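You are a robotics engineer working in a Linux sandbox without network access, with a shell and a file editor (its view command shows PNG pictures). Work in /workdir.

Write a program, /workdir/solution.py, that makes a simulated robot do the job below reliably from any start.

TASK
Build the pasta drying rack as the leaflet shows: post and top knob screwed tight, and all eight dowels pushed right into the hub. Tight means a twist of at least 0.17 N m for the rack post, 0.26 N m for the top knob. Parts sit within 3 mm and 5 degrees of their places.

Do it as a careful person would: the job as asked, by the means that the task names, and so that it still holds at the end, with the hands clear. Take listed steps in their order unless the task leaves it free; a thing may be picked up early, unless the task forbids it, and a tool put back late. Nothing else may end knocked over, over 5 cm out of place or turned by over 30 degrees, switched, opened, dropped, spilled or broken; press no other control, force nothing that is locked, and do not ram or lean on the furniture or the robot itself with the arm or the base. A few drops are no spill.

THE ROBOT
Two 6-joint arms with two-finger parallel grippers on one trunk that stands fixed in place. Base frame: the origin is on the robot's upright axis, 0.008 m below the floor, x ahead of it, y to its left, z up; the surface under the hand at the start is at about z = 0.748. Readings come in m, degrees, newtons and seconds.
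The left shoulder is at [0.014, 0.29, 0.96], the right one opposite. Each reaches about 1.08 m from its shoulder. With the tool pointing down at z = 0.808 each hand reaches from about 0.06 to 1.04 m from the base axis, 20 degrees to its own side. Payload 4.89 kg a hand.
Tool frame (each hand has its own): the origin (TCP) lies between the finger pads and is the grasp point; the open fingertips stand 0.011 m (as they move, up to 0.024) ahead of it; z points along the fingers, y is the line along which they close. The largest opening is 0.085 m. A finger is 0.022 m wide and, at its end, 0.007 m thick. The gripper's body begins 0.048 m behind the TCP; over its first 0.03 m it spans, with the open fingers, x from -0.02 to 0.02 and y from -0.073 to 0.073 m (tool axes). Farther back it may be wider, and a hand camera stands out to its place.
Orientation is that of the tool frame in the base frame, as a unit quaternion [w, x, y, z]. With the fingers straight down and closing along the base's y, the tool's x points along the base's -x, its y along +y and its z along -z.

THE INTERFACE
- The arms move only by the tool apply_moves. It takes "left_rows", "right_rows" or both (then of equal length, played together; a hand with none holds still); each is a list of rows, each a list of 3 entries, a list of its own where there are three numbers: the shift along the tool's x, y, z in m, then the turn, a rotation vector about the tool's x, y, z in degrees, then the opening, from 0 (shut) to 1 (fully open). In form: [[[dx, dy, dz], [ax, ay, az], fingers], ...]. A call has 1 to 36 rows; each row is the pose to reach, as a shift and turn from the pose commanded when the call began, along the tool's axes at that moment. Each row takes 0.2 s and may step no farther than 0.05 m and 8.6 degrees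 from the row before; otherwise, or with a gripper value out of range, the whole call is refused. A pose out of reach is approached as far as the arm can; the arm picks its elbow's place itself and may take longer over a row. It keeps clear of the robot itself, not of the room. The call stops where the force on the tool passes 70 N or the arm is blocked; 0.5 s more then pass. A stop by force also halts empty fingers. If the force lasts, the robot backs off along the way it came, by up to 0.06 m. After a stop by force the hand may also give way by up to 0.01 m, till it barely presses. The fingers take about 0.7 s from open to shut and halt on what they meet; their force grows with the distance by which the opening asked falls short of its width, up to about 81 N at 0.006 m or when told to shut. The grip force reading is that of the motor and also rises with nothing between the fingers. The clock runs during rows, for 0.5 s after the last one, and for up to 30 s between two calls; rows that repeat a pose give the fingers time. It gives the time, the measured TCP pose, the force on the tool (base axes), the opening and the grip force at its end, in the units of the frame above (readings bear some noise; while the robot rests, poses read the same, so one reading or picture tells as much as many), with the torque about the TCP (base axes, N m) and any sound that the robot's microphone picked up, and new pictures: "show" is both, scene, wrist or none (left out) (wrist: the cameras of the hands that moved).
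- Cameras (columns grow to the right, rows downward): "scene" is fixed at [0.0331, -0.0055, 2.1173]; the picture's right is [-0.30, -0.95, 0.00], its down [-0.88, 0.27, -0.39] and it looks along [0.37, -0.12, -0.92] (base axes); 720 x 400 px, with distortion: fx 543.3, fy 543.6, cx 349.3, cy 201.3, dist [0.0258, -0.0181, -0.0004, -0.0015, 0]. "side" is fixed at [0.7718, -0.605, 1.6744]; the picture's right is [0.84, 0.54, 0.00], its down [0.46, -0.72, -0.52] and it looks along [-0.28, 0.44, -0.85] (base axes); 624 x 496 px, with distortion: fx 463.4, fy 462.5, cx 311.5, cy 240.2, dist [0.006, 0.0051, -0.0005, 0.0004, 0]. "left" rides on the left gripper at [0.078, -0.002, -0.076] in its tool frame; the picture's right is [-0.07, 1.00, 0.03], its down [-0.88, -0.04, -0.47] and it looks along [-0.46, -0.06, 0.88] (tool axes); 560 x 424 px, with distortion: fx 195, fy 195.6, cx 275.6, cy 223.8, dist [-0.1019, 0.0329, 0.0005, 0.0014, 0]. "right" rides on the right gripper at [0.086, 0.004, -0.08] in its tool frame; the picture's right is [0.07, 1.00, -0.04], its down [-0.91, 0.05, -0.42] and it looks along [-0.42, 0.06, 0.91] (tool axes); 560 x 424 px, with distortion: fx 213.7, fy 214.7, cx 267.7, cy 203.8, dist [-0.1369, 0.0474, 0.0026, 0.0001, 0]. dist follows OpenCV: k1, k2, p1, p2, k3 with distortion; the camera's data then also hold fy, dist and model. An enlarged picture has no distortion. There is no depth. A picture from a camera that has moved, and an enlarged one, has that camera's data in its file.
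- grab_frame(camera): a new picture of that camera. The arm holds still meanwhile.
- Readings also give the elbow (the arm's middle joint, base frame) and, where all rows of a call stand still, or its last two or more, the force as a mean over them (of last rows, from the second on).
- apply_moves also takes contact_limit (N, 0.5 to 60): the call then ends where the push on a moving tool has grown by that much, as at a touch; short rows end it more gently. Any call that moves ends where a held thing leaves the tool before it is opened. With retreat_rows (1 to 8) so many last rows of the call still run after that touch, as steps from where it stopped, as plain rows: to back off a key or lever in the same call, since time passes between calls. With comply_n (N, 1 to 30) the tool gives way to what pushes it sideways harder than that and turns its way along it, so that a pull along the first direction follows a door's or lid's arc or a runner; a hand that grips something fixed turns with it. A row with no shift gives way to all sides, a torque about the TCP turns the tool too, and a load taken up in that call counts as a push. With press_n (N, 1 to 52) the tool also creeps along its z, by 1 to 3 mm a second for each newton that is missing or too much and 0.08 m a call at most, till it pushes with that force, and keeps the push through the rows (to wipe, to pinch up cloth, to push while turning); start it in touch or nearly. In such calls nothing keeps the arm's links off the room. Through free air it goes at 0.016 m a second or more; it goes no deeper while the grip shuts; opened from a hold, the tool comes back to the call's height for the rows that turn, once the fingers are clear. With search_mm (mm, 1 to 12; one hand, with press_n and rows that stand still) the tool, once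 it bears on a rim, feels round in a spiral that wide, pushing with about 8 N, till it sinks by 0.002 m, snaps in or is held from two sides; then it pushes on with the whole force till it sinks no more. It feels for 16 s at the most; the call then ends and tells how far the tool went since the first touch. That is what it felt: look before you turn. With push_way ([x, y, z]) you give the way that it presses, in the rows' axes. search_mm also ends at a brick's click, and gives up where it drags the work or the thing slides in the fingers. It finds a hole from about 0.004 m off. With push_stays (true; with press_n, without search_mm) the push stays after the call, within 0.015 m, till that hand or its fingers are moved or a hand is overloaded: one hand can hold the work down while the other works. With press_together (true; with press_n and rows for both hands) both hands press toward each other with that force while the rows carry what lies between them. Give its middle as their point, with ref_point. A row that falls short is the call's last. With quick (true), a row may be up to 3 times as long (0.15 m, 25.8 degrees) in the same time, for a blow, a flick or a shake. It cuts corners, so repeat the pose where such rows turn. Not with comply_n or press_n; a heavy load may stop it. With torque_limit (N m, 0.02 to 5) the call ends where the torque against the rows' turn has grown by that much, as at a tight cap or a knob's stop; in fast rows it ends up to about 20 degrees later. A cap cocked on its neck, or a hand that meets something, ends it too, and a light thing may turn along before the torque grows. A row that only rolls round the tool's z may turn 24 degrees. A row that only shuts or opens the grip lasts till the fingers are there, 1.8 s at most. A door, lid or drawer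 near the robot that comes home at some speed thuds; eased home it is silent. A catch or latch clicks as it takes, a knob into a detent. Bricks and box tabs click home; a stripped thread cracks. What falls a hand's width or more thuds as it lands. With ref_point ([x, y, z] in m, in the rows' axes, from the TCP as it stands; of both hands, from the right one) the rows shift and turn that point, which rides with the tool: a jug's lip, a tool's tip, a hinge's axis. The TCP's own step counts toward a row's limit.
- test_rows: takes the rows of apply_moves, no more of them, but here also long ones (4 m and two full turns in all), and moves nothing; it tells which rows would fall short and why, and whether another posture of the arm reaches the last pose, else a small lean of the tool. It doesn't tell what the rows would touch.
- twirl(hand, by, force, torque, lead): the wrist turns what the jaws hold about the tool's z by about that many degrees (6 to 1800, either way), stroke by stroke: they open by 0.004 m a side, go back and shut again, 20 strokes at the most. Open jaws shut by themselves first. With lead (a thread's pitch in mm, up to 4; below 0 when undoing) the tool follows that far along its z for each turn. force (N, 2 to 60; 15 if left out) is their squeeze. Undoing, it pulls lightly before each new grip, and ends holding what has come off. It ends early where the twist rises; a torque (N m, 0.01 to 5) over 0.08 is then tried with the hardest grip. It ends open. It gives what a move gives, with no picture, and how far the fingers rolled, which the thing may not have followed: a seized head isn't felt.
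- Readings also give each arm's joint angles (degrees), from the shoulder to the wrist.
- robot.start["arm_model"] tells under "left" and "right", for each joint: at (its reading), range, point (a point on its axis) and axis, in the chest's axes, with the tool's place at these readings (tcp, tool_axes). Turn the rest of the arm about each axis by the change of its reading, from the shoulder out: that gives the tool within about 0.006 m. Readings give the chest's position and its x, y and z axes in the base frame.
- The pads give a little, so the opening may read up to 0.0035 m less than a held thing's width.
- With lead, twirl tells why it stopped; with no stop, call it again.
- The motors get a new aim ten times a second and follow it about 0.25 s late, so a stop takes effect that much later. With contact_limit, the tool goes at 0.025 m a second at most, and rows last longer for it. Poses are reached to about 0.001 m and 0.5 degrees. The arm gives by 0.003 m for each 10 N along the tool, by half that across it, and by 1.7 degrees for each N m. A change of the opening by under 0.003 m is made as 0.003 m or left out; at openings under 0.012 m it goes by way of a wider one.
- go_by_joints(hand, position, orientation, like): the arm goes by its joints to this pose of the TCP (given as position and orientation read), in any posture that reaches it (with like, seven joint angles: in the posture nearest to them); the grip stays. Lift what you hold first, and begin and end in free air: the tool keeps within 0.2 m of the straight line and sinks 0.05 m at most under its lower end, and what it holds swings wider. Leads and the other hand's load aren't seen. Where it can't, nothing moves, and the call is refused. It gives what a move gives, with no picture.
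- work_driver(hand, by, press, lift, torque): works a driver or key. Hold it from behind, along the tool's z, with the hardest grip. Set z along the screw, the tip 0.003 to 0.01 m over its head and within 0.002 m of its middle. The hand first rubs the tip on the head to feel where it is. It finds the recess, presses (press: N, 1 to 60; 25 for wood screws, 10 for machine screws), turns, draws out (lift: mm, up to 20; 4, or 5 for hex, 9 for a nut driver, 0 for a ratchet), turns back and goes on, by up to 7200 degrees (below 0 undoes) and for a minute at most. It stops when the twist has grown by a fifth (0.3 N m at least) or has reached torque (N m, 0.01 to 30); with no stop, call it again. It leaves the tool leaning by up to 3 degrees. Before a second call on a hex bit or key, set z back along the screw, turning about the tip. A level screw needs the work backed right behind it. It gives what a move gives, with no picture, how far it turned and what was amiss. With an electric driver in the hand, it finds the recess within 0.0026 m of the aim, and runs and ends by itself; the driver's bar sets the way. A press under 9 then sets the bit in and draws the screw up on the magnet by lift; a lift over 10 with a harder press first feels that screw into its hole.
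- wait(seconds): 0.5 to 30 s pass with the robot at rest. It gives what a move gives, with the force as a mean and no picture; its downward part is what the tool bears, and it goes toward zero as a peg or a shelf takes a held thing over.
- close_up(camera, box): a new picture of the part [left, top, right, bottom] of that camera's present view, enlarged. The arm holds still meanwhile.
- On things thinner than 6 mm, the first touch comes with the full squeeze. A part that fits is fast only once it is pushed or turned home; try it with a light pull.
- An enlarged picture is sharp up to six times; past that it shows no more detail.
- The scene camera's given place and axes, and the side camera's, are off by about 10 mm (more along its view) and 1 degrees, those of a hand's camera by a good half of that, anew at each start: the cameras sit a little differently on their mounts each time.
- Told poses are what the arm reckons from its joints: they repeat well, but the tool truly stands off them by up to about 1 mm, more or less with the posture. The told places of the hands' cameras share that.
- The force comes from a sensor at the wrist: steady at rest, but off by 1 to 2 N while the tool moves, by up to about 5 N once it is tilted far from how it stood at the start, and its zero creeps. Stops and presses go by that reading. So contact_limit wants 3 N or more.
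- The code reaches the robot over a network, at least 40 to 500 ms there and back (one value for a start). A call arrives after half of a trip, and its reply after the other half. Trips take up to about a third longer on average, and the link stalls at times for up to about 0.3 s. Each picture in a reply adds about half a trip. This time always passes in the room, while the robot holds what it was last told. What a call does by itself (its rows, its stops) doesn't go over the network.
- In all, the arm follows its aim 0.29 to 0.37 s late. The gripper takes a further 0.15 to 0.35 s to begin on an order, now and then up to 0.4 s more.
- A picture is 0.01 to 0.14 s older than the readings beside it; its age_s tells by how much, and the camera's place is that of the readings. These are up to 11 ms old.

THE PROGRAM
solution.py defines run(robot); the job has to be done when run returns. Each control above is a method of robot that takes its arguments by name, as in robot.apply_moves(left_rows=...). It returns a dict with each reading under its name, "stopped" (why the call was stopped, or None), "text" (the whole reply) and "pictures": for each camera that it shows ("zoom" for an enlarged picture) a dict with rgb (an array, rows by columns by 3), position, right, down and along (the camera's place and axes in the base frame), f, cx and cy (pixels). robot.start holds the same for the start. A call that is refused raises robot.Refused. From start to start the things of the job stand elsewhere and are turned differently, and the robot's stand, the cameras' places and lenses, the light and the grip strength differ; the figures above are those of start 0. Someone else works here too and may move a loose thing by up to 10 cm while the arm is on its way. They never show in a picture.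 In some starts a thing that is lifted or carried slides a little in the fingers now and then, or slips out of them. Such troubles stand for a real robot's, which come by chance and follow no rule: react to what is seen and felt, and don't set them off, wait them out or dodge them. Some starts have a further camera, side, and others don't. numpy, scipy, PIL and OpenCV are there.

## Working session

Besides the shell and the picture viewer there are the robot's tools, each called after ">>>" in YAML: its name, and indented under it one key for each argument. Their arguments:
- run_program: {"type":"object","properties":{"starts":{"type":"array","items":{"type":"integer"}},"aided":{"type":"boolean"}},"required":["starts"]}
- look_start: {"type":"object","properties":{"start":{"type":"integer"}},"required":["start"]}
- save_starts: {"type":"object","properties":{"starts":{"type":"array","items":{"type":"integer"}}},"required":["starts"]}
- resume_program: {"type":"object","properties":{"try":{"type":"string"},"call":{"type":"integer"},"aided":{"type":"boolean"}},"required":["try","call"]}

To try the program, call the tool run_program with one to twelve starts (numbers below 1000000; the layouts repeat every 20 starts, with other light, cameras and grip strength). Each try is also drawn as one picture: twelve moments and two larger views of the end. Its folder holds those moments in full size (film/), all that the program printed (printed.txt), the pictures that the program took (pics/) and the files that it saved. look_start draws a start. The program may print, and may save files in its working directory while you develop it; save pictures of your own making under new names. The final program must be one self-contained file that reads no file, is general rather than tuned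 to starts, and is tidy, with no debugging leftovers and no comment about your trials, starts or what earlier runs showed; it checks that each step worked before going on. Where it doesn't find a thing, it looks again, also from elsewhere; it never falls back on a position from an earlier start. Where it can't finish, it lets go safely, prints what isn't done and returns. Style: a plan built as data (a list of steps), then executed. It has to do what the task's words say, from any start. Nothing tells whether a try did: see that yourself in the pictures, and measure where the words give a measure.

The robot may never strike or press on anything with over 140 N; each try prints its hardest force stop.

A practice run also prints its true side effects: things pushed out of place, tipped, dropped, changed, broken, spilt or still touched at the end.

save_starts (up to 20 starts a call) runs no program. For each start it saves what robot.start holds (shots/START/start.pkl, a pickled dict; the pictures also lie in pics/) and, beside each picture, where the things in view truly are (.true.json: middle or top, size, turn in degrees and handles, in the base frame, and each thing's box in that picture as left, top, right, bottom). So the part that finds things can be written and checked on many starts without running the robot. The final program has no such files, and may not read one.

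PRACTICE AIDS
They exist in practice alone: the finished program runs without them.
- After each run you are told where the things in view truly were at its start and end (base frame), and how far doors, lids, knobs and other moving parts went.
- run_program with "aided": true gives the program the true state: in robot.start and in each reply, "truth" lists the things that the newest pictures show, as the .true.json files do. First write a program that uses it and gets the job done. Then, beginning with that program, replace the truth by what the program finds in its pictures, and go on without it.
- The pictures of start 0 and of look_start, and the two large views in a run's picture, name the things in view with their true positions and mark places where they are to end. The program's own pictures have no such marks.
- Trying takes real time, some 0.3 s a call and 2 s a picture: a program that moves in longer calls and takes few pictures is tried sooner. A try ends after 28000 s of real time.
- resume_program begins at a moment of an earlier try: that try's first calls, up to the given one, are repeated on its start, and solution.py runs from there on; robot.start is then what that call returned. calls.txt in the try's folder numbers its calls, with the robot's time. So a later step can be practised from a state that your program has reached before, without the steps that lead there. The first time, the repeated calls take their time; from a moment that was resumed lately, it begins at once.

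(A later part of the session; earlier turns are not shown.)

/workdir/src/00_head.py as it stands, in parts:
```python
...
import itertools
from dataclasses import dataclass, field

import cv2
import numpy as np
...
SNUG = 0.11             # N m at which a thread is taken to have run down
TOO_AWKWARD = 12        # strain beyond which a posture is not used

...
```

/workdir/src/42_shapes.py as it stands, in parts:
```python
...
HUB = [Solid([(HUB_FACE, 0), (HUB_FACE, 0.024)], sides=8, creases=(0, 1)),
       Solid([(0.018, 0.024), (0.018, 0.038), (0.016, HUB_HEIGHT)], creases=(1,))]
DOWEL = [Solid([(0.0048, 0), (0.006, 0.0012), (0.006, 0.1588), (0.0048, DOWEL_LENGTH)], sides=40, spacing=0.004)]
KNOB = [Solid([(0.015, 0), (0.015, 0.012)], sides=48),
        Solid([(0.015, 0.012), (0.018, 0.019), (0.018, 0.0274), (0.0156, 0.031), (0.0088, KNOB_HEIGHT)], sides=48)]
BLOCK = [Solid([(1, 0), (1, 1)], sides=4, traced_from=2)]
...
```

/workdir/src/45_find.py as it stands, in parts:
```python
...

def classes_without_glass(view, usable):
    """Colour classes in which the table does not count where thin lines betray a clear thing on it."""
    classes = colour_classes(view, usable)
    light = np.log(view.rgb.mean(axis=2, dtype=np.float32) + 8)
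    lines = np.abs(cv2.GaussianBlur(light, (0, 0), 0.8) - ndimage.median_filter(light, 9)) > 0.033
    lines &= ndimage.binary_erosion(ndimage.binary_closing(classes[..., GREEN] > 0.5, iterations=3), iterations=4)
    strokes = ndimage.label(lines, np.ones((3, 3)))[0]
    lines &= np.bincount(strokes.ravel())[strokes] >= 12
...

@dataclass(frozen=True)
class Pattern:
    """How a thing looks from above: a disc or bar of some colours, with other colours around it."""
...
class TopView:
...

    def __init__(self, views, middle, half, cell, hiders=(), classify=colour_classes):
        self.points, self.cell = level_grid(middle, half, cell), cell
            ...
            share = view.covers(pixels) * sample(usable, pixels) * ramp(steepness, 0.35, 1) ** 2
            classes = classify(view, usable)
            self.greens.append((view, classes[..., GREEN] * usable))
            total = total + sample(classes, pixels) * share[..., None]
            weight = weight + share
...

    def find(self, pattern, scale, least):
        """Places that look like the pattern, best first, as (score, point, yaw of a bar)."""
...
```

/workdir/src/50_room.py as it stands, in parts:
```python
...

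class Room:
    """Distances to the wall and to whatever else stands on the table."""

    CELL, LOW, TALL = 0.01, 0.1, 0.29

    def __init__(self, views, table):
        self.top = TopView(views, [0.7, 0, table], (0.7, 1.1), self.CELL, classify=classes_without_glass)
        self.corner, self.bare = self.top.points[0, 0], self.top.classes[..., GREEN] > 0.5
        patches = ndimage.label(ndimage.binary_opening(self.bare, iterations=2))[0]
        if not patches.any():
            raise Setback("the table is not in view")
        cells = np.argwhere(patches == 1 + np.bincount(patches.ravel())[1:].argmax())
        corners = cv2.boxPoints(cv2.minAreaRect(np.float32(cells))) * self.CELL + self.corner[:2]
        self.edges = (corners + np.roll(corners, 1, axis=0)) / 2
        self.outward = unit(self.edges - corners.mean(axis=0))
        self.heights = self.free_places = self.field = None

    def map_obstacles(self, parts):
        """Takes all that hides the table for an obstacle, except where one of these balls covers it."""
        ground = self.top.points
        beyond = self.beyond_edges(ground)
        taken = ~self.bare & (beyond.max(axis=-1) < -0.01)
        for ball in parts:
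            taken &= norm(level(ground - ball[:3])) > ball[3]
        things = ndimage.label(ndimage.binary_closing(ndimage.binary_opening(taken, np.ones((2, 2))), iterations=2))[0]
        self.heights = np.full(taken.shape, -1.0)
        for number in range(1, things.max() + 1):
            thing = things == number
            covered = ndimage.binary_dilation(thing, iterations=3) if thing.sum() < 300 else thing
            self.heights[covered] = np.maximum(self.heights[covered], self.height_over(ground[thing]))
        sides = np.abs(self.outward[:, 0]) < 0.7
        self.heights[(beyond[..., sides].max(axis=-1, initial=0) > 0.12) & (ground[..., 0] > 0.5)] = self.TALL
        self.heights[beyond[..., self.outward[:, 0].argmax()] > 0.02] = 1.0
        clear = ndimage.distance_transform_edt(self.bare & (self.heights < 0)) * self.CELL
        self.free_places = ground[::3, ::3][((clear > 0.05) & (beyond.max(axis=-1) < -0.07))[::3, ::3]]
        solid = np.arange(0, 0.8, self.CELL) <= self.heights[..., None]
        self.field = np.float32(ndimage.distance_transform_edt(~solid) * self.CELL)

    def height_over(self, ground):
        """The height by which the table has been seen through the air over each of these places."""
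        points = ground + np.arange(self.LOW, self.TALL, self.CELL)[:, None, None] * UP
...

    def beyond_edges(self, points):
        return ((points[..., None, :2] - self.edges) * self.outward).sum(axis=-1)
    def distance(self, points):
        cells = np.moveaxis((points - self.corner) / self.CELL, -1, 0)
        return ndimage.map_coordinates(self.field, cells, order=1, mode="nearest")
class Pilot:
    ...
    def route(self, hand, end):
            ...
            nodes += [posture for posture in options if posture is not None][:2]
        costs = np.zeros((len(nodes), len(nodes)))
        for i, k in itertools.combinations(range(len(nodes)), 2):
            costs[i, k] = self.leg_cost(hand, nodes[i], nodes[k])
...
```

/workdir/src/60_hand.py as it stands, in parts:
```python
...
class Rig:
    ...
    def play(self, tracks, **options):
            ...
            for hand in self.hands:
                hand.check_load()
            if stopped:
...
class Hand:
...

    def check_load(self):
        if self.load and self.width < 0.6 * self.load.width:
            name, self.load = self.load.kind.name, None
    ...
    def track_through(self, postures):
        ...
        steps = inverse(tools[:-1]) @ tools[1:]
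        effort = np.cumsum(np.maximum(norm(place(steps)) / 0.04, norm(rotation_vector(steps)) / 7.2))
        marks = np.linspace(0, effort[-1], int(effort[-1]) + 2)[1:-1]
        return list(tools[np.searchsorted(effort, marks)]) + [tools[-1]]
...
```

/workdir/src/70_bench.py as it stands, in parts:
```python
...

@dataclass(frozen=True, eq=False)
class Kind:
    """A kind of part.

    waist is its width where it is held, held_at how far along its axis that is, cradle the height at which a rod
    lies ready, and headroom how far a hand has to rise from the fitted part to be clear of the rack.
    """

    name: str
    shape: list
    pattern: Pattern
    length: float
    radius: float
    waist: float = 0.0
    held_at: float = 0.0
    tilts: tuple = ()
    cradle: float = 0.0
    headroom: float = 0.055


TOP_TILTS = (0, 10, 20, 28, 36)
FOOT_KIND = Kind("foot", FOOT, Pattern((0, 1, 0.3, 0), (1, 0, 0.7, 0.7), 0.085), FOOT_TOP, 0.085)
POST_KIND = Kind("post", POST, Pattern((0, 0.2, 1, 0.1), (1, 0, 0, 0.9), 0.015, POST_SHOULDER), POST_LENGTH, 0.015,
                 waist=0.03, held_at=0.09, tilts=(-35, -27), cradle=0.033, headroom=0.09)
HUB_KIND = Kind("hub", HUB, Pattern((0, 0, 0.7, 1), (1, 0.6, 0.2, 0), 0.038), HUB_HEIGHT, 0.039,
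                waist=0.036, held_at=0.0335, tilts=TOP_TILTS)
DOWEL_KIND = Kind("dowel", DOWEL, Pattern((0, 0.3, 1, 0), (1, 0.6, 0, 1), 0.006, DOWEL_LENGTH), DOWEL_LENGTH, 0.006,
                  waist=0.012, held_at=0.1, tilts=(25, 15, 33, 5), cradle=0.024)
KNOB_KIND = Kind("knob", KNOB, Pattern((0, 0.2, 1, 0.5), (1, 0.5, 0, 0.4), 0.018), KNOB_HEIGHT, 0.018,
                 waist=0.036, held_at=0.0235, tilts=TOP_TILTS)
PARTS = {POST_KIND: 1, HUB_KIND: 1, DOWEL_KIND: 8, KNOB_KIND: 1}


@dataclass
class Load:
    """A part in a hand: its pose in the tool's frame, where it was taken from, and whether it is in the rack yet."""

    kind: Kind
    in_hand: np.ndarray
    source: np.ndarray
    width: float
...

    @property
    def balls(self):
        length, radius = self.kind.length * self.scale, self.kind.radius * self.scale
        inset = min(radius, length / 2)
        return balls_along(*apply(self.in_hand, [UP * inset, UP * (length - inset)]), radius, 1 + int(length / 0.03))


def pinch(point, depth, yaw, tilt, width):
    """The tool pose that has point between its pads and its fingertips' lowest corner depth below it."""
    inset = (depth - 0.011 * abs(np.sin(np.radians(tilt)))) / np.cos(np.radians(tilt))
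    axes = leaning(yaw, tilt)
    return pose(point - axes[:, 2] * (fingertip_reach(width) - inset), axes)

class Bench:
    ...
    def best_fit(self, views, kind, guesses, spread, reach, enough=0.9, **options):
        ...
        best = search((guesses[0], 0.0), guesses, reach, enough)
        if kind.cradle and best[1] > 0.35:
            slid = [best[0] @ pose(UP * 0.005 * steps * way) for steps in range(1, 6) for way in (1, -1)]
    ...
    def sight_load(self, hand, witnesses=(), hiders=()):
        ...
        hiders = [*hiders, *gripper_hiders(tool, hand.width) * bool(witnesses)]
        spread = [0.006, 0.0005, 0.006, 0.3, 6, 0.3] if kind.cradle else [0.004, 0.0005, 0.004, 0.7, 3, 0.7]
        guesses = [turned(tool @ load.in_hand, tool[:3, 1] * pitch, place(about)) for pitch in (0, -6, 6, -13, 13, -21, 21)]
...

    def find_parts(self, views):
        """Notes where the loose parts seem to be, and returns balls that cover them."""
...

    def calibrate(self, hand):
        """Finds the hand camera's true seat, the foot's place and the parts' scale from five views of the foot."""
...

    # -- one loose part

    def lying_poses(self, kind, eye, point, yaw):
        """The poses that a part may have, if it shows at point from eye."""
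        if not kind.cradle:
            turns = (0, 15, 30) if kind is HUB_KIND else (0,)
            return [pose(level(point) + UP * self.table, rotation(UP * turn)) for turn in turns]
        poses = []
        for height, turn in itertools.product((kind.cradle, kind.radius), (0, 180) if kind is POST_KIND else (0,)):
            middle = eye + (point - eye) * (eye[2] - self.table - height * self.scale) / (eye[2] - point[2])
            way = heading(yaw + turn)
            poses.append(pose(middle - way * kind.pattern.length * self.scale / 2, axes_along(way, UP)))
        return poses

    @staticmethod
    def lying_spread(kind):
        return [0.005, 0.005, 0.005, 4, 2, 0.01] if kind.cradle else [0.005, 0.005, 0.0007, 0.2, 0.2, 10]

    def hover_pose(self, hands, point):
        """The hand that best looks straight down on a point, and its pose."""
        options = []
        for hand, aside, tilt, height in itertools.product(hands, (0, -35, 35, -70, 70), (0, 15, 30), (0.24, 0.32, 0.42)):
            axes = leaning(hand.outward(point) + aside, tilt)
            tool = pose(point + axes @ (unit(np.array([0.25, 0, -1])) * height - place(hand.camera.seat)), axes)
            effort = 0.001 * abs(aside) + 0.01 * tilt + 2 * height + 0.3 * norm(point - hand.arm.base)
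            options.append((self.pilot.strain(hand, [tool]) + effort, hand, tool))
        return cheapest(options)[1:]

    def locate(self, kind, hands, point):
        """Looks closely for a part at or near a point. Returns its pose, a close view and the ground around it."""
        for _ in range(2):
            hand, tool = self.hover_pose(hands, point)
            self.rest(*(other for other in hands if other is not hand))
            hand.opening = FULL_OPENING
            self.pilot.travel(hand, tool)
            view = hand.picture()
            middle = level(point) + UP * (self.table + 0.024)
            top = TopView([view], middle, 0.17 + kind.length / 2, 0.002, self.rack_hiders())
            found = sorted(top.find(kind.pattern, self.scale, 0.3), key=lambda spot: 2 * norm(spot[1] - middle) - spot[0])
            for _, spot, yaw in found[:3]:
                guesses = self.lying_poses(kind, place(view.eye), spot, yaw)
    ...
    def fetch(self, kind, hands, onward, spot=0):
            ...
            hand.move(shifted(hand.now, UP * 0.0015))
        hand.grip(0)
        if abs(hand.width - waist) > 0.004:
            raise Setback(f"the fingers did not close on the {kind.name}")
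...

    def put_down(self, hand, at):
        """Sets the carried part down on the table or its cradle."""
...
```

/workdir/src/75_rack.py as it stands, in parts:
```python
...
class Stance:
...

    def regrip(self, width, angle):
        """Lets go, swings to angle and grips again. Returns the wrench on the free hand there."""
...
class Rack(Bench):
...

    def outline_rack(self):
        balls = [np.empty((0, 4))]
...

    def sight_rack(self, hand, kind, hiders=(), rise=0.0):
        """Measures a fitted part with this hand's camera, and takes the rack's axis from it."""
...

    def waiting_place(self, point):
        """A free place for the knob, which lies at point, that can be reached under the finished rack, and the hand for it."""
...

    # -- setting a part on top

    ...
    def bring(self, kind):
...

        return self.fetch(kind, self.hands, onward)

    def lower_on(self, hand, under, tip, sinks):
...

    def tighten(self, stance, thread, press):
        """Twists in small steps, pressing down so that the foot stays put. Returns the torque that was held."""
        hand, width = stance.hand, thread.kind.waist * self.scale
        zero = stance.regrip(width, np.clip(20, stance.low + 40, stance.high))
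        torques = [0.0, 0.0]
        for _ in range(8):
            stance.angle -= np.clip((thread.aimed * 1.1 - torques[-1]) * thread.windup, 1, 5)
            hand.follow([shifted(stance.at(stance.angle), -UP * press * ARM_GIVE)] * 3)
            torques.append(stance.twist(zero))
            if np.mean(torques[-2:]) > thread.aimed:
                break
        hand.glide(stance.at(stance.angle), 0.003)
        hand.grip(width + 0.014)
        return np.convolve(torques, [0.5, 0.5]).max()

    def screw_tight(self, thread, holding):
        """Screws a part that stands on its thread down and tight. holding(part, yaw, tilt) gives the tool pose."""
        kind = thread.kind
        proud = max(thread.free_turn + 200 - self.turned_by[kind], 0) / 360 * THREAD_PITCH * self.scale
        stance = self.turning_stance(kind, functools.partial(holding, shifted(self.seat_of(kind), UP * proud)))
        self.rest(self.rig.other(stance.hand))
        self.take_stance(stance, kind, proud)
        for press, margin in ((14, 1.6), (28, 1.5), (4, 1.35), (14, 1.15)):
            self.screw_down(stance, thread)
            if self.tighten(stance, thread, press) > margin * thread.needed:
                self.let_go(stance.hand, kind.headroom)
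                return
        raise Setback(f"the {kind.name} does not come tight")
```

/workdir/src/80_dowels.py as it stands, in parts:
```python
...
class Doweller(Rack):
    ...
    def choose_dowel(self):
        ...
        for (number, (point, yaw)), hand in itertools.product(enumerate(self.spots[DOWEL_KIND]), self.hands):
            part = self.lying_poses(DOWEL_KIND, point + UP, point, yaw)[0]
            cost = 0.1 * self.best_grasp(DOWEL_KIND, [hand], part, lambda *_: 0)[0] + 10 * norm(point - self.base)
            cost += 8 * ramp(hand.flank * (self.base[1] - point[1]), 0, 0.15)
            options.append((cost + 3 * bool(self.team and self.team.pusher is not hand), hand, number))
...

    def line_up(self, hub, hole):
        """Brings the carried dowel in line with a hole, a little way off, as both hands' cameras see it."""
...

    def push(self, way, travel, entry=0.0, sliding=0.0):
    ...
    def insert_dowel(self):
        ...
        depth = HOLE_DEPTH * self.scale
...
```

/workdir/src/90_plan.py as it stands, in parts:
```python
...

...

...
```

```bash
cd /workdir && rm -rf bak/src_b && cp -r src bak/src_b && cat > dev/t.py <<'E'
from p import *
sub('src/00_head.py','from dataclasses import dataclass, field\n','from dataclasses import dataclass, field\nfrom typing import NamedTuple\n')
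sub('src/00_head.py','TOO_AWKWARD =','FOOT_GRIP = 0.27        # N m from which on the foot may turn on the table\nTOO_AWKWARD =')

f='src/42_shapes.py'
sub(f,'''(0.016, HUB_HEIGHT)], creases=(1,))]''','''(0.016, HUB_HEIGHT)], creases=(1,)),
       Solid([(0.0075, -0.0002), (0.0075, 0)], sides=24)]''')
sub(f,'''KNOB = [Solid([(0.015, 0), (0.015, 0.012)], sides=48),
''','''KNOB = [Solid([(0.0046, -0.0002), (0.0046, 0)], sides=32),
        Solid([(0.015, 0), (0.015, 0.012)], sides=48, creases=(0,)),
''')

f='src/45_find.py'
between(f,'def classes_without_glass','@dataclass(frozen=True)','''def glassy(view, green):
    """Where thin lines on the table's colour betray a clear thing."""
    light = np.log(view.rgb.mean(axis=2, dtype=np.float32) + 8)
    lines = np.abs(cv2.GaussianBlur(light, (0, 0), 0.8) - ndimage.median_filter(light, 9)) > 0.033
    lines &= ndimage.binary_erosion(ndimage.binary_closing(green > 0.5, iterations=3), iterations=4)
    strokes = ndimage.label(lines, np.ones((3, 3)))[0]
    lines &= np.bincount(strokes.ravel())[strokes] >= 12
    return ndimage.binary_closing(ndimage.binary_dilation(lines, iterations=3), iterations=8)


''')
sub(f,'hiders=(), classify=colour_classes):','hiders=(), mind_glass=False):')
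sub(f,'''            classes = classify(view, usable)
            self.greens.append((view, classes[..., GREEN] * usable))
''','''            classes = colour_classes(view, usable)
            self.greens.append((view, cv2.erode(classes[..., GREEN] * usable, np.ones((3, 3)))))
            if mind_glass:
                classes[glassy(view, classes[..., GREEN]), GREEN] = 0
''')
sub(f,'''    def find(self, pattern''','''    def seen_through(self, points):
        """For a two-dimensional array of places in the air: whether some picture shows bare table behind them."""
        return np.any([view.covers(view.project(points)) & (sample(green, view.project(points)) > 0.7)
                       for view, green in self.greens], axis=0)

    def find(self, pattern''')

f='src/50_room.py'
between(f,'class Room:','    def beyond_edges','''class Room:
    """Distances to the wall and to whatever else stands on the table."""

    CELL, LOW, TALL = 0.01, 0.16, 0.29

    def __init__(self, views, table):
        self.top = TopView(views, [0.7, 0, table], (0.7, 1.1), self.CELL, mind_glass=True)
        self.ground, self.bare = self.top.points, self.top.classes[..., GREEN] > 0.5
        patches = ndimage.label(ndimage.binary_opening(self.bare, iterations=2))[0]
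        if not patches.any():
            raise Setback("the table is not in view")
        cells = np.argwhere(patches == 1 + np.bincount(patches.ravel())[1:].argmax())
        corners = cv2.boxPoints(cv2.minAreaRect(np.float32(cells))) * self.CELL + self.ground[0, 0, :2]
        self.edges = (corners + np.roll(corners, 1, axis=0)) / 2
        self.outward = unit(self.edges - corners.mean(axis=0))
        self.things = []
        self.heights = self.free_places = self.field = None

    def map_obstacles(self, parts):
        """Takes all that hides the table for an obstacle, except where one of these balls covers it."""
        taken = ~self.bare & ~self.under(parts) & (self.beyond_edges(self.ground).max(axis=-1) < -0.01)
        labels, count = ndimage.label(ndimage.binary_closing(ndimage.binary_opening(taken, np.ones((2, 2))), iterations=2))
        for number in range(1, count + 1):
            air = self.ground[labels == number] + np.linspace(self.LOW - 0.02, self.LOW + 0.04, 7)[:, None, None] * UP
            low = np.count_nonzero(~self.top.seen_through(air), axis=1).max() < 2
            self.things.append((labels == number, self.LOW if low else self.TALL))
        self.measure()

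    def forget(self, part):
        """Drops an obstacle that has turned out to be the part which these balls cover."""
        covered = self.under(part)
        kept = [(cells, height) for cells, height in self.things if covered[cells].mean() < 0.7]
        if len(kept) < len(self.things):
            self.things = kept
            self.measure()

    def under(self, balls):
        return np.any([norm(level(self.ground - ball[:3])) < ball[3] + 0.03 for ball in balls], axis=0)

    def measure(self):
        beyond = self.beyond_edges(self.ground)
        self.heights = np.full(self.bare.shape, -1.0)
        for cells, height in self.things:
            covered = ndimage.binary_dilation(cells, iterations=3) if cells.sum() < 300 else cells
            self.heights[covered] = np.maximum(self.heights[covered], height)
        sides = np.abs(self.outward[:, 0]) < 0.7
        self.heights[(beyond[..., sides].max(axis=-1, initial=0) > 0.12) & (self.ground[..., 0] > 0.5)] = self.TALL
        self.heights[beyond[..., self.outward[:, 0].argmax()] > 0.02] = 1.0
        clear = ndimage.distance_transform_edt(self.bare & (self.heights < 0)) * self.CELL
        self.free_places = self.ground[::3, ::3][((clear > 0.05) & (beyond.max(axis=-1) < -0.07))[::3, ::3]]
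        solid = np.arange(0, 0.8, self.CELL) <= self.heights[..., None]
        self.field = np.float32(ndimage.distance_transform_edt(~solid) * self.CELL)

''')
sub(f,'(points - self.corner)','(points - self.ground[0, 0])')
sub(f,'''        costs = np.zeros((len(nodes), len(nodes)))
''','''        for tool, (out, rise) in itertools.product(hand.arm.forward([start, end])[0], ((0.1, 0), (0.2, 0), (0.2, 0.25))):
            if len(self.rack) and norm(level(place(tool) - self.rack[0, :3])) < 0.25:
                posture = hand.arm.solve(shifted(tool, UP * rise + unit(level(place(tool) - self.rack[0, :3])) * out))
                nodes += [] if posture is None else [posture]
        costs = np.zeros((len(nodes), len(nodes)))
''')

f='src/60_hand.py'
sub(f,'hand.check_load()','hand.check_load(hand in pieces and "left the tool" in self.reading["text"])')
sub(f,'''    def check_load(self):
        if self.load and self.width < 0.6 * self.load.width:''','''    def check_load(self, reported_gone):
        if self.load and (reported_gone or self.width < 0.6 * self.load.width):''')
sub(f,'''        effort = np.cumsum(np.maximum(norm(place(steps)) / 0.04, norm(rotation_vector(steps)) / 7.2))
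''','''        pace = 0.6 if self.load else 1
        effort = np.cumsum(np.maximum(norm(place(steps)) / 0.04, norm(rotation_vector(steps)) / 7.2)) / pace
''')

f='src/70_bench.py'
between(f,'@dataclass(frozen=True, eq=False)','@dataclass\nclass Load','''@dataclass(frozen=True, eq=False)
class Kind:
    """A kind of part."""

    name: str
    shape: list
    pattern: Pattern
    length: float
    radius: float
    waist: float = 0.0      # its width where it is held
    held_at: float = 0.0    # how far along its axis that is
    tilts: tuple = ()       # leans of the fingers on it, best first
    girth: float = 0.0      # its width at the middle, if it can be upset
    lies: tuple = ()        # how it usually lies, as (height of its underside, lean of its axis)
    odd_lies: tuple = ()    # how else it may lie after a fall
    headroom: float = 0.055  # how far a hand has to rise from the fitted part to be clear of the rack

    @property
    def rod(self):
        return self.pattern.length > 0


TOP_TILTS = (0, 10, 20, 28, 36)
LEAST_TILT, MOST_TILT = -50, 36     # how far the fingers can lean just above the table
ASKEW = ((0.002, 82), (0.012, 90), (0.03, 90), (0.002, 74))
FOOT_KIND = Kind("foot", FOOT, Pattern((0, 1, 0.3, 0), (1, 0, 0.7, 0.7), 0.085), FOOT_TOP, 0.085)
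POST_KIND = Kind("post", POST, Pattern((0, 0.2, 1, 0.1), (1, 0.3, 0, 0.9), 0.015, POST_SHOULDER), POST_LENGTH, 0.015,
                 waist=0.03, held_at=0.09, tilts=(-35, -27, -43), lies=((0.018, 90), (0, 90)), odd_lies=ASKEW,
                 headroom=0.09)
HUB_KIND = Kind("hub", HUB, Pattern((0, 0, 0.7, 1), (1, 0.7, 0.2, 0), 0.038), HUB_HEIGHT, 0.039,
                waist=0.036, held_at=0.0335, tilts=TOP_TILTS, girth=2 * HUB_FACE, lies=((0, 0), (0, 180)),
                odd_lies=((0.015, 0), (0.015, 180), (0, 147), (0, 90)))
DOWEL_KIND = Kind("dowel", DOWEL, Pattern((0, 0.3, 1, 0), (1, 0.6, 0, 1), 0.006, DOWEL_LENGTH), DOWEL_LENGTH, 0.006,
                  waist=0.012, held_at=0.1, tilts=(25, 15, 33, 5), lies=((0.018, 90), (0, 90)), odd_lies=ASKEW)
KNOB_KIND = Kind("knob", KNOB, Pattern((0, 0.2, 1, 0.5), (1, 0.6, 0, 0.4), 0.018), KNOB_HEIGHT, 0.018,
                 waist=0.036, held_at=0.0235, tilts=TOP_TILTS, girth=0.036, lies=((0, 180), (0, 0)),
                 odd_lies=((0.015, 180), (0.015, 0), (0, 90)))
PARTS = {POST_KIND: 1, HUB_KIND: 1, DOWEL_KIND: 8, KNOB_KIND: 1}


@dataclass
class Find:
    """A loose part as it was seen: its pose, the close views of it, and the ground around it."""

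    kind: Kind
    part: np.ndarray
    views: list = field(default_factory=list)
    top: TopView = None

    @property
    def upset(self):
        return not self.kind.rod and axis_of(self.part)[2] < 0.98

    @property
    def spread(self):
        """How far its pose may be off. A part that needed a second view may lie in any way."""
        if self.kind.rod:
            return [0.005, 0.005, 0.005, 4, 2 if len(self.views) < 2 else 6, 0.01]
        return [0.005, 0.005, 0.0007, 0.2, 0.2, 10] if len(self.views) < 2 else [0.008] * 3 + [10] * 3


class Grasp(NamedTuple):
    cost: float
    hand: Hand
    part: np.ndarray
    tool: np.ndarray
    width: float


''')
between(f,'    @property\n    def balls(self):','def pinch','''    @property
    def balls(self):
        return part_balls(self.kind, self.in_hand, self.scale)


def part_balls(kind, part, scale):
    length, radius = kind.length * scale, kind.radius * scale
    inset = min(radius, length / 2)
    return balls_along(*apply(part, [UP * inset, UP * (length - inset)]), radius, 1 + int(length / 0.03))


''')
sub(f,'if kind.cradle and best[1] > 0.35:','if kind.rod and best[1] > 0.35:')
sub(f,'0.3, 6, 0.3] if kind.cradle else','0.3, 6, 0.3] if kind.rod else')
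between(f,'    def find_parts(self','    def calibrate','''    def candidates(self, kind, tops):
        """Places on the table that look like a part, best first, as (point, yaw)."""
        room, found = self.pilot.room, []
        ring = np.array([[heading(yaw) * 0.7 * kind.radius for yaw in range(0, 360, 30)]])
        for top in tops if kind.rod else tops[:1]:
            for score, point, yaw in top.find(kind.pattern, self.scale, 0.25):
                score -= 0.25 * sum(kind is other and norm(level(point - at)) < 0.02 for other, at in self.duds)
                score -= 0 if kind.rod else 0.4 * top.seen_through(point + ring).mean()
                score -= 0.2 * (room.field is not None and room.distance(point[None])[0] == 0)
                if room.beyond_edges(point).max() < 0:
                    found.append((score, point, yaw))
        return [spot[1:] for spot in sorted(found, key=lambda spot: -spot[0])]

    def find_parts(self, views):
        """Notes where the loose parts seem to be, and returns balls that cover them."""
        tops = [TopView(views, [0.68, 0, self.table + height], (0.5, 0.9), 0.002, self.rack_hiders())
                for height in (0.024, 0.008)]
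        taken = np.empty((0, 4))
        for kind, count in self.wanted.items():
            spots = self.spots[kind] = []
            for point, yaw in self.candidates(kind, tops) if count else []:
                if len(spots) < count and (norm(level(taken[:, :3] - point)) > taken[:, 3]).all():
                    spots.append((point, yaw))
                    half = heading(yaw) * self.scale * (kind.length - kind.pattern.length / 2) * kind.rod
                    taken = np.vstack([taken, balls_along(point - half, point + half, kind.radius + 0.004, 25)])
        return taken

    def map_room(self, views):
        """Finds the loose parts, and maps everything else on the table as an obstacle."""
        self.pilot.room = Room(views, self.table)
        self.pilot.room.map_obstacles(np.vstack([[*self.base, 0.08 * self.scale], self.find_parts(views)]))
        self.pilot.floor = self.table + 0.025

''')
between(f,'    # -- one loose part','    def put_down','''    # -- one loose part

    def floors_at(self, point):
        """The heights on which something at this place may lie: the table's, and perhaps the foot's."""
        over_foot = norm(level(point - self.base)) < (FOOT_KIND.radius + 0.012) * self.scale
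        return [self.table] + [self.table + FOOT_TOP * self.scale] * int(over_foot)

    def lying_poses(self, kind, eye, point, yaw, lies):
        """The poses that a part has if it shows at point from eye and lies in one of these ways."""
        middle, poses = UP * (kind.pattern.length or kind.length) * self.scale / 2, []
        for floor, (raised, lean) in itertools.product(self.floors_at(point), lies):
            turns = (0, 180) if kind.rod else range(0, 360, 30) if lean % 180 else (0,)
            for turn, spin in itertools.product(turns, (0, 15, 30) if kind is HUB_KIND else (0,)):
                part = pose(0, rotation(UP * (yaw + turn)) @ rotation([0, lean, 0]) @ rotation(UP * spin)) @ pose(-middle)
                height = floor + raised * self.scale - self.extent(kind, part)[:, 2].min()
                poses.append(shifted(part, eye + (point - eye) * (eye[2] - height) / (eye[2] - point[2])))
        return poses

    def hover(self, hands, point, unlike=None):
        """Brings the best of the hands to look down on a point, if possible from another side than unlike."""
        options, rack = [], self.pilot.rack
        for hand, aside, tilt, height in itertools.product(hands, (0, -35, 35, -70, 70), (0, 15, 30), (0.24, 0.32, 0.42)):
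            axes = leaning(hand.outward(point) + aside, tilt)
            eye = point + axes @ unit(np.array([0.25, 0, -1])) * height
            tool = pose(eye - axes @ place(hand.camera.seat), axes)
            cost = 0.001 * abs(aside) + 0.01 * tilt + 2 * height + 0.3 * norm(point - hand.arm.base)
            cost += ramp((cdist(np.linspace(point, eye, 30), rack[:, :3]) - rack[:, 3]).min(initial=1), 0.03, 0)
            cost += 0 if unlike is None else 2 * ramp(norm(swing(unit(eye - point), unit(unlike - point))), 30, 0)
            options.append((cost + self.pilot.strain(hand, [tool]), hand, tool))
        _, hand, tool = cheapest(options)
        self.rest(*(other for other in hands if other is not hand))
        hand.opening = FULL_OPENING
        self.pilot.travel(hand, tool)
        return hand

    def locate(self, kind, hands, spot=0):
        """Looks closely for a part at or near a place where one was seen."""
        if not self.spots[kind]:
            raise Setback(f"no loose {kind.name} is in view")
        point = level(self.spots[kind][spot][0]) + UP * (self.table + 0.024)
        hand = self.hover(hands, point)
        wide = hand.picture()
        eye, top = place(wide.eye), TopView([wide], point, 0.17 + kind.length / 2, 0.002, self.rack_hiders())
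        found = sorted(top.find(kind.pattern, self.scale, 0.3), key=lambda spot: 2 * norm(spot[1] - point) - spot[0])

        def fits(find, at, yaw, lies, least):
            find.part, support = self.best_fit(find.views, kind, self.lying_poses(kind, eye, at, yaw, lies), find.spread,
                                               0.007 * len(find.views), 0.93, hiders=self.rack_hiders())
            if support > least:
                self.pilot.room.forget(part_balls(kind, find.part, self.scale))
            return support > least

        doubtful = []
        for _, at, yaw in found[:3]:
            outline = [self.extent(kind, guess) for guess in self.lying_poses(kind, eye, at, yaw, kind.lies)]
            find = Find(kind, None, [hand.close_up(np.vstack(outline))], top)
            if fits(find, at, yaw, kind.lies, 0.85):
                return find
            doubtful.append((find, at, yaw))
        for find, at, yaw in doubtful[:2]:
            self.hover([hand], at, unlike=eye)
            find.views.append(hand.close_up(self.extent(kind, find.part), 22))
            if fits(find, at, yaw, kind.lies + kind.odd_lies, 0.62):
                return find
        self.duds.append((kind, point))
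        raise Setback(f"the {kind.name} is not where it was seen")

    def hold_on(self, kind, part, yaw, tilt):
        """The tool pose that holds a part. For a rod, yaw is not used: the fingers lean toward its leading end."""
        point, depth = self.along(part, kind.held_at), 0.014
        if kind.rod:
            way = -axis_of(part) * np.sign(tilt)
            yaw, tilt, depth = bearing(way), tilt + np.degrees(np.arcsin(way[2])), 0.006 + kind.radius * 0.85
        elif kind is HUB_KIND:
            point = point + UP * 0.009 * np.sin(np.radians(tilt))
            depth = point[2] - self.along(part, 0.024)[2] - 0.0022
        return pinch(point, min(depth, self.height_of(point) - 0.001), yaw, tilt, kind.waist * self.scale)

    def height_of(self, point):
        """How far a point in a part is above the table or the foot."""
        return min((point[2] - floor for floor in self.floors_at(point) if floor < point[2] - 0.003), default=0.005)

    def approaches(self, kind, hand, part, tilt):
        """The ways to take a part that leave it at the same tilt in the fingers, as (effort, part, tool)."""
        if not kind.rod:
            return [(0.0005 * abs(aside), part, self.hold_on(kind, part, hand.outward(place(part)) + aside, tilt))
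                    for aside in range(-135, 136, 15)]
        ends = [part, part @ nudge([0, 0, kind.length * self.scale, 180, 0, 0])] if kind is DOWEL_KIND else [part]
        return [(0.02 * abs(lean), end, turned(shifted(self.hold_on(kind, end, 0, tilt), UP * 0.00012 * abs(lean)),
                                               axis_of(end) * lean, place(end)))
                for end in ends for lean in (0, -12, 12) if not lean or self.height_of(self.along(end, kind.held_at)) > 0.018]

    def grasp(self, find, hand, part, tool, width, effort):
        """Rates a way to take a part by the arm's posture and by what lies under the fingers and a low camera."""
        cost = effort + 0.1 * norm(place(tool) - 0.2 * axis_of(tool) - hand.arm.base)
        cost += self.pilot.strain(hand, [tool, shifted(tool, UP * 0.07)]) if cost < np.inf else 0
        if find.top and cost < np.inf:
            cost += self.clutter_under(find.top, tool, width, find.kind.rod)
        return Grasp(cost, hand, part, tool, width)

    @staticmethod
    def clutter_under(top, tool, width, over_cradle=False):
        low = [[x, side * (width / 2 + out), 0.015] for x in (-0.01, 0.01) for out in (0.008, 0.018) for side in (1, -1)]
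        low += [[0.1, y, z] for y in (-0.02, 0.02) for z in (-0.07, -0.1) if tool[2, 0] < -0.45]
        return 1 - top.share((1, 0.7, 0, over_cradle), apply(tool, low))

    def best_grasp(self, find, hands, onward):
        """The best way to take a part to the rack. onward rates what comes after."""
        kind, options = find.kind, []
        for hand, tilt in itertools.product(hands, kind.tilts):
            ways = self.approaches(kind, hand, find.part, tilt)
            later = onward(hand, inverse(ways[0][2]) @ ways[0][1]) + 0.006 * abs(tilt - kind.tilts[0])
            options += [self.grasp(find, hand, part, tool, kind.waist * self.scale, effort + later)
                        for effort, part, tool in ways]
        return cheapest(options)

    def grasp_by_middle(self, find):
        """The best way to take a knob or a hub, however it lies, with the fingers closing across its axis."""
        kind, part, options = find.kind, find.part, []
        middle, width = self.along(part, kind.length / 2), kind.girth * self.scale
        across = np.array([part[:3, :3] @ heading(turn) for turn in range(0, 360, 45 if kind is HUB_KIND else 15)])
        for hand, way, tilt in itertools.product(self.hands, across[np.abs(across[:, 2]) < np.abs(across[:, 2]).min() + 0.1],
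                                                 (0, 20, -20, MOST_TILT, -36, LEAST_TILT)):
            yaw = bearing(way) - 90
            if kind is KNOB_KIND and abs(axis_of(part)[2]) < 0.9:
                yaw += wrap(bearing(axis_of(part)) - yaw, 180)
            tool = pose(middle, leaning(yaw, tilt)) @ pose(UP * (0.008 - fingertip_reach(width)))
            effort = 0.006 * abs(tilt) + 0.0005 * abs(wrap(yaw - hand.outward(middle)))
            effort += 2 * ramp(hand.flank * (self.base[1] - middle[1]), 0, 0.15)
            options.append(self.grasp(find, hand, part, tool, width, effort))
        return cheapest(options)

    def reach_round(self, hand, tool, width):
        """Lowers the open fingers round a part, and tells whether they got there. If not, they part what they met."""
        for slack in (0.018, 0.004):
            hand.opening = width + slack
            hand.settle(shifted(tool, UP * 0.035), 0.012)
            if not hand.feel(tool, 0.004, 8):
                return True
            if place(hand.now)[2] < place(tool)[2] + 0.004:
                hand.move(shifted(hand.now, UP * 0.001))
                return True
        hand.glide(shifted(hand.aim, -UP * 0.001))
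        hand.grip(width + 0.04)
        return False

    def take(self, find, grasp):
        """Picks a part up, after a last look at it. Returns the hand that has it."""
        kind, hand = find.kind, grasp.hand
        if grasp.cost > TOO_AWKWARD:
            raise Setback(f"there is no clear way to take the {kind.name}")
        if find.views[0].camera is not hand.camera:
            self.rest(self.rig.other(hand))
        hand.opening = FULL_OPENING
        self.pilot.travel(hand, shifted(grasp.tool, UP * 0.06))
        views = [hand.close_up(self.extent(kind, grasp.part))] + [view for view in find.views if view.camera is hand.camera]
        part, support = self.best_fit(views, kind, [grasp.part], find.spread, 0.005, hiders=self.rack_hiders())
        if support < 0.45:
            raise Setback(f"the {kind.name} has moved")
        middle = self.along(part, kind.length / 2)
        if kind.rod:
            tool = part @ inverse(grasp.part) @ grasp.tool
        else:
            tool = shifted(grasp.tool, middle - self.along(grasp.part, kind.length / 2))
        if not self.reach_round(hand, tool, grasp.width):
            raise Setback(f"the fingers met something beside the {kind.name}")
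        hand.grip(0)
        if not -0.004 < hand.width - grasp.width < 0.004:
            raise Setback(f"the fingers did not close on the {kind.name}")
        in_hand = inverse(hand.now) @ part
        held = self.along(in_hand, kind.held_at)
        in_hand = turned(in_hand, swing(axis_of(in_hand), axis_of(in_hand) * [1, 0, 1]), held)
        hand.load = Load(kind, shifted(in_hand, [0, -held[1], 0]), part, hand.width, self.scale)
        del self.spots[kind][np.argmin([norm(point - middle) for point, _ in self.spots[kind]])]
        hand.move(shifted(hand.aim, UP * 0.07), 0.015)
        return hand

''')

f='src/75_rack.py'
between(f,'    def outline_rack','    def sight_rack','''    def outline_rack(self, finished=False):
        """Tells the pilot what stands on the foot now, or what will stand there in the end."""
        balls = [np.empty((0, 4))]
        hub = self.along(self.seat_of(HUB_KIND), HOLE_HEIGHT)
        if finished or not self.wanted[POST_KIND]:
            top = self.along(self.seat_of(KNOB_KIND), 0 if self.wanted[KNOB_KIND] else 0.025)
            balls.append(balls_along(self.on_axis(0.04), top, 0.018, 12))
        if finished or not self.wanted[HUB_KIND]:
            balls.append([[*hub, 0.038 * self.scale]])
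        for hole in np.arange(0, 8, 0.5) if finished else self.filled:
            way = heading(self.hub_yaw + 45 * hole) * self.scale
            balls.append(balls_along(hub + way * 0.05, hub + way * 0.17, 0.013, 7))
        self.pilot.rack = np.vstack(balls)

''')
between(f,'    def waiting_place','    # -- setting a part on top','''    # -- setting a part out where it can be taken from

    def bother(self, hand, places):
        """For each place on the table, how hard it will be to fetch a part from there once the dowels are in."""
        self.outline_rack(finished=True)
        tools = [pose(at + UP * 0.035, leaning(hand.outward(at), 10)) for at in places]
        strains = [self.pilot.strain(hand, [tool, shifted(tool, UP * 0.15)]) for tool in tools]
        self.outline_rack()
        return strains + 2 * ramp(norm(places - self.base) - 0.17 * self.scale, 0.08, 0.02)

    def free_places(self, hand):
        """The free places that best suit the part in this hand, as (cost, place)."""
        room = self.pilot.room
        places = room.free_places[norm(level(room.free_places - place(hand.now))) < 0.5]
        others = np.array([at for spots in self.spots.values() for at, _ in spots] + [self.base])
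        costs = self.bother(hand, places) + ramp(cdist(level(places), level(others)).min(axis=1), 0.17, 0.08)
        costs += 0.3 * norm(places - hand.arm.base) + 1.5 * norm(level(places - place(hand.now)))
        costs += 0.6 * ramp(room.beyond_edges(places).max(axis=-1), -0.18, -0.07)
        return [(costs[number], places[number]) for number in np.argsort(costs)[:16]]

    def set_out(self, find):
        """Stands a knob or a hub upright on a free place, tipping it there from grip to grip. Looks at it again."""
        kind, hand = find.kind, self.take(find, self.grasp_by_middle(find))
        load = hand.load
        pivot = self.along(load.in_hand, kind.length / 2)
        lean = np.degrees(np.arctan2(*-axis_of(load.in_hand)[::2]))

        def holding(at, yaw, tilt, height):
            return pose(at + UP * height, leaning(yaw, tilt)) @ pose(-pivot)

        options, tilts = [], np.linspace(LEAST_TILT, MOST_TILT, 3) if find.upset else [lean]
        for (cost, at), yaw in itertools.product(self.free_places(hand), range(0, 360, 30)):
            tools = [holding(at, yaw, tilt, height) for height in (0.02, 0.09) for tilt in tilts]
            cost += self.pilot.strain(hand, tools)
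            if cost < np.inf:
                cost += 0.003 * self.pilot.leg_cost(hand, hand.angles, hand.arm.solve(tools[-1]))
                options.append((cost + 2 * self.clutter_under(self.pilot.room.top, tools[-1], load.width), at, yaw))
        if not options:
            raise Setback(f"there is no free place for the {kind.name}")
        _, at, yaw = cheapest(options)
        while True:
            lands = next(lands for lands in (0, 90, -90, 180) if LEAST_TILT - 6 < wrap(lean - lands) < MOST_TILT + 6)
            tilt = np.clip(wrap(lean - lands), LEAST_TILT, MOST_TILT)
            self.pilot.travel(hand, holding(at, yaw, tilt, 0.09))
            hand.move(holding(at, yaw, tilt, kind.radius + 0.02))
            load.engaged = True
            hand.feel(holding(at, yaw, tilt, 0.005), 0.003)
            if not lands:
                break
            hand.load = None
            hand.grip(load.width + 0.009)
            height, tilt = apply(hand.now, pivot)[2] - self.table + 0.001, LEAST_TILT if lands > 0 else MOST_TILT
            hand.follow([holding(at, yaw, step, height) for step in np.linspace(wrap(lean - lands), tilt, 14)])
            hand.grip(0)
            hand.load, lean = load, lands + tilt
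            hand.move(shifted(hand.aim, UP * 0.07), 0.015)
        self.let_go(hand)
        self.spots[kind] = [(at, 0)]
        return self.locate(kind, self.hands)

''')
sub(f,'''        return self.fetch(kind, self.hands, onward)
''','''        find = self.locate(kind, self.hands)
        for _ in range(3):
            grasp = None if find.upset else self.best_grasp(find, self.hands, onward)
            if grasp and (kind.rod or grasp.cost < TOO_AWKWARD):
                return self.take(find, grasp)
            find = self.set_out(find)
        raise Setback(f"the {kind.name} cannot be taken as it lies")
''')
between(f,'    def tighten(self','    def screw_tight','''    def tighten(self, stance, thread, press):
        """Twists in small steps, pressing down so that the foot stays put. Returns the torque that was held."""
        hand, width = stance.hand, thread.kind.waist * self.scale
        zero = stance.regrip(width, stance.angle)
        torques, yielded = [0.0, 0.0], 0.0
        while np.mean(torques[-2:]) < thread.aimed and yielded < 13 and len(torques) < 18 and stance.angle > stance.low:
            step = np.clip((thread.aimed * 1.1 - torques[-1]) * thread.windup, 1, 5)
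            stance.angle -= step
            hand.follow([shifted(stance.at(stance.angle), -UP * press * ARM_GIVE)] * 3)
            torques.append(stance.twist(zero))
            yielded += max(step, 2.5) * (torques[-1] > FOOT_GRIP)
        hand.glide(stance.at(stance.angle), 0.003)
        hand.grip(width + 0.014)
        return np.convolve(torques, [0.5, 0.5]).max()

    def hold_foot(self, hand):
        """Presses shut fingers on the foot, if there is room. Returns the pose to leave by, or None."""
        options = []
        for aside, tilt, roll in itertools.product(range(-60, 61, 20), (30, 40, 48), (-160, -140, 140, 160, 180)):
            yaw = hand.outward(self.base) + aside
            tip = self.on_axis(FOOT_TOP + 0.008) - heading(yaw) * 0.062 * self.scale
            tool = pose(tip, leaning(yaw, tilt) @ rotation(UP * roll)) @ pose(-UP * fingertip_reach(0))
            poses = [tool, shifted(tool, UP * 0.02), shifted(tool, UP * 0.06 - heading(yaw) * 0.08)]
            options.append((self.pilot.strain(hand, poses, self.rig.other(hand).angles) + 0.005 * tilt, *poses))
        cost, tool, above, outside = cheapest(options)
        if cost > 4:
            return None
        hand.opening = 0
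        self.pilot.travel(hand, outside)
        if not hand.feel(above, 0.005, 8) and hand.feel(shifted(tool, -UP * 0.015), 0.003):
            if place(hand.now)[2] < place(tool)[2] + 0.008:
                hand.glide(shifted(hand.aim, -UP * 22 * ARM_GIVE), 0.003)
        return outside

    def tighten_with_help(self, stance, thread):
        helper = self.rig.other(stance.hand)
        outside = self.hold_foot(helper)
        torque = self.tighten(stance, thread, 30 if outside is None else 8)
        if outside is not None:
            helper.glide(shifted(helper.aim, UP * 0.03), 0.005)
            helper.move(outside)
            self.rest(helper)
        return torque

''')
between(f,'        for press, margin in ((14','        raise Setback(f"the {kind.name} does not come tight")','''        for press, margin in ((20, 1.8), (None, 1.5), (30, 1.4), (None, 1.3), (14, 1.15)):
            self.screw_down(stance, thread)
            stance.let_go_to(kind.waist * self.scale, min(max(20, stance.low + 50), stance.high))
            torque = self.tighten(stance, thread, press) if press else self.tighten_with_help(stance, thread)
            if torque > margin * thread.needed:
                self.let_go(stance.hand, kind.headroom)
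                return
''')
between(f,'    def regrip(self','        hand.grip(0)\n        if abs(hand.width - width)','''    def let_go_to(self, width, angle):
        hand = self.hand
        if hand.opening < width + 0.01:
            hand.grip(width + 0.014)
        if norm(rotation_vector(inverse(hand.aim) @ self.at(self.angle))) > 1e-6:
            hand.glide(self.at(self.angle))
        self.swing_to(angle)

    def regrip(self, width, angle):
        """Lets go, swings to angle and grips again. Returns the wrench on the free hand there."""
        hand = self.hand
        self.let_go_to(width, angle)
        zero = (hand.wrench() + hand.weigh()) / 2
''')

f='src/80_dowels.py'
sub(f,'''            part = self.lying_poses(DOWEL_KIND, point + UP, point, yaw)[0]
            cost = 0.1 * self.best_grasp(DOWEL_KIND, [hand], part, lambda *_: 0)[0] + 10 * norm(point - self.base)
''','''            find = Find(DOWEL_KIND, self.lying_poses(DOWEL_KIND, point + UP, point, yaw, DOWEL_KIND.lies)[0])
            cost = 0.1 * self.best_grasp(find, [hand], lambda *_: 0).cost + 10 * norm(point - self.base)
''')
between(f,'    def line_up(self','    def push(self','''    def sight_dowel(self, hub, at):
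        """The pose of the carried dowel, which should be at the given pose, as both hands' cameras see it."""
        holder, offset = self.team.holder.hand, self.team.offset
        witness = holder.close_up([self.along(at, -0.015) - offset, self.along(at, 0.08) - offset])
        witness.told = shifted(witness.told, offset)
        return self.sight_load(self.team.pusher, [witness], [(HUB, self.scaled(hub))])

    def line_up(self, hub, hole):
        """Brings the carried dowel in line with a hole, a little way off."""
        hand = self.team.pusher
        ready = self.dowel_seat(hub, hole, HOLE_DEPTH * self.scale + 0.02)
        for _ in range(4):
            if self.pushing_strain(hand, hand.load.in_hand) > TOO_AWKWARD:
                break
            hand.move(self.carrying_to(ready, hand.load.in_hand), 0.015)
            error = inverse(ready) @ self.sight_dowel(hub, ready)
            if norm(place(error)) < 0.003 and norm(axis_of(error)[:2]) < 0.03:
                return
        raise Setback("the dowel cannot be lined up with its hole")

''')
sub(f,'''        load = self.fetch(DOWEL_KIND, [hand], self.pushing_strain, spot).load
''','''        find = self.locate(DOWEL_KIND, [hand], spot)
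        load = self.take(find, self.best_grasp(find, [hand], self.pushing_strain)).load
''')
sub(f,"seat @ pose([up, aside, depth + 0.004]), load.in_hand)","seat @ nudge([up, aside, depth + 0.004, 0, DOWEL_DROOP, 0]), load.in_hand)")
sub(f,'''            self.sight_load(hand, hiders=[(HUB, self.scaled(hub))])
            proud = place(inverse(seat) @ hand.now @ load.in_hand)[2]
''','''            proud = place(inverse(seat) @ self.sight_dowel(hub, seat))[2]
''')
sub('src/00_head.py','SNUG =',"DOWEL_DROOP = 0.6       # degrees by which a dowel sinks in its hole's play\nSNUG =")

f='src/90_plan.py'
between(f,'    def move_knob_aside','    def set_post','''    def move_knob_aside(self):
        if not self.spots[KNOB_KIND]:
            raise Setback("no loose knob is in view")
        point = level(self.spots[KNOB_KIND][0][0]) + UP * self.table
        if min(self.bother(hand, point[None])[0] for hand in self.hands) > 0.9:
            self.set_out(self.locate(KNOB_KIND, self.hands))

''')
E
python3 dev/t.py 2>&1 | tail -3; grep -n "cradle\|fetch(\|corner\b" src/*.py; grep -n "def axes_along" -A5 src/10_geometry.py | head -3
```

```text
src/70_bench.py:96:    """The tool pose that has point between its pads and its fingertips' lowest corner depth below it."""
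src/70_bench.py:379:    def clutter_under(top, tool, width, over_cradle=False):
src/70_bench.py:382:        return 1 - top.share((1, 0.7, 0, over_cradle), apply(tool, low))
src/70_bench.py:456:        """Sets the carried part down on the table or its cradle."""
51:def axes_along(z, x):
52-    """Axes with the given z, and with x as near to the given one as can be."""
53-    z = unit(z)
```

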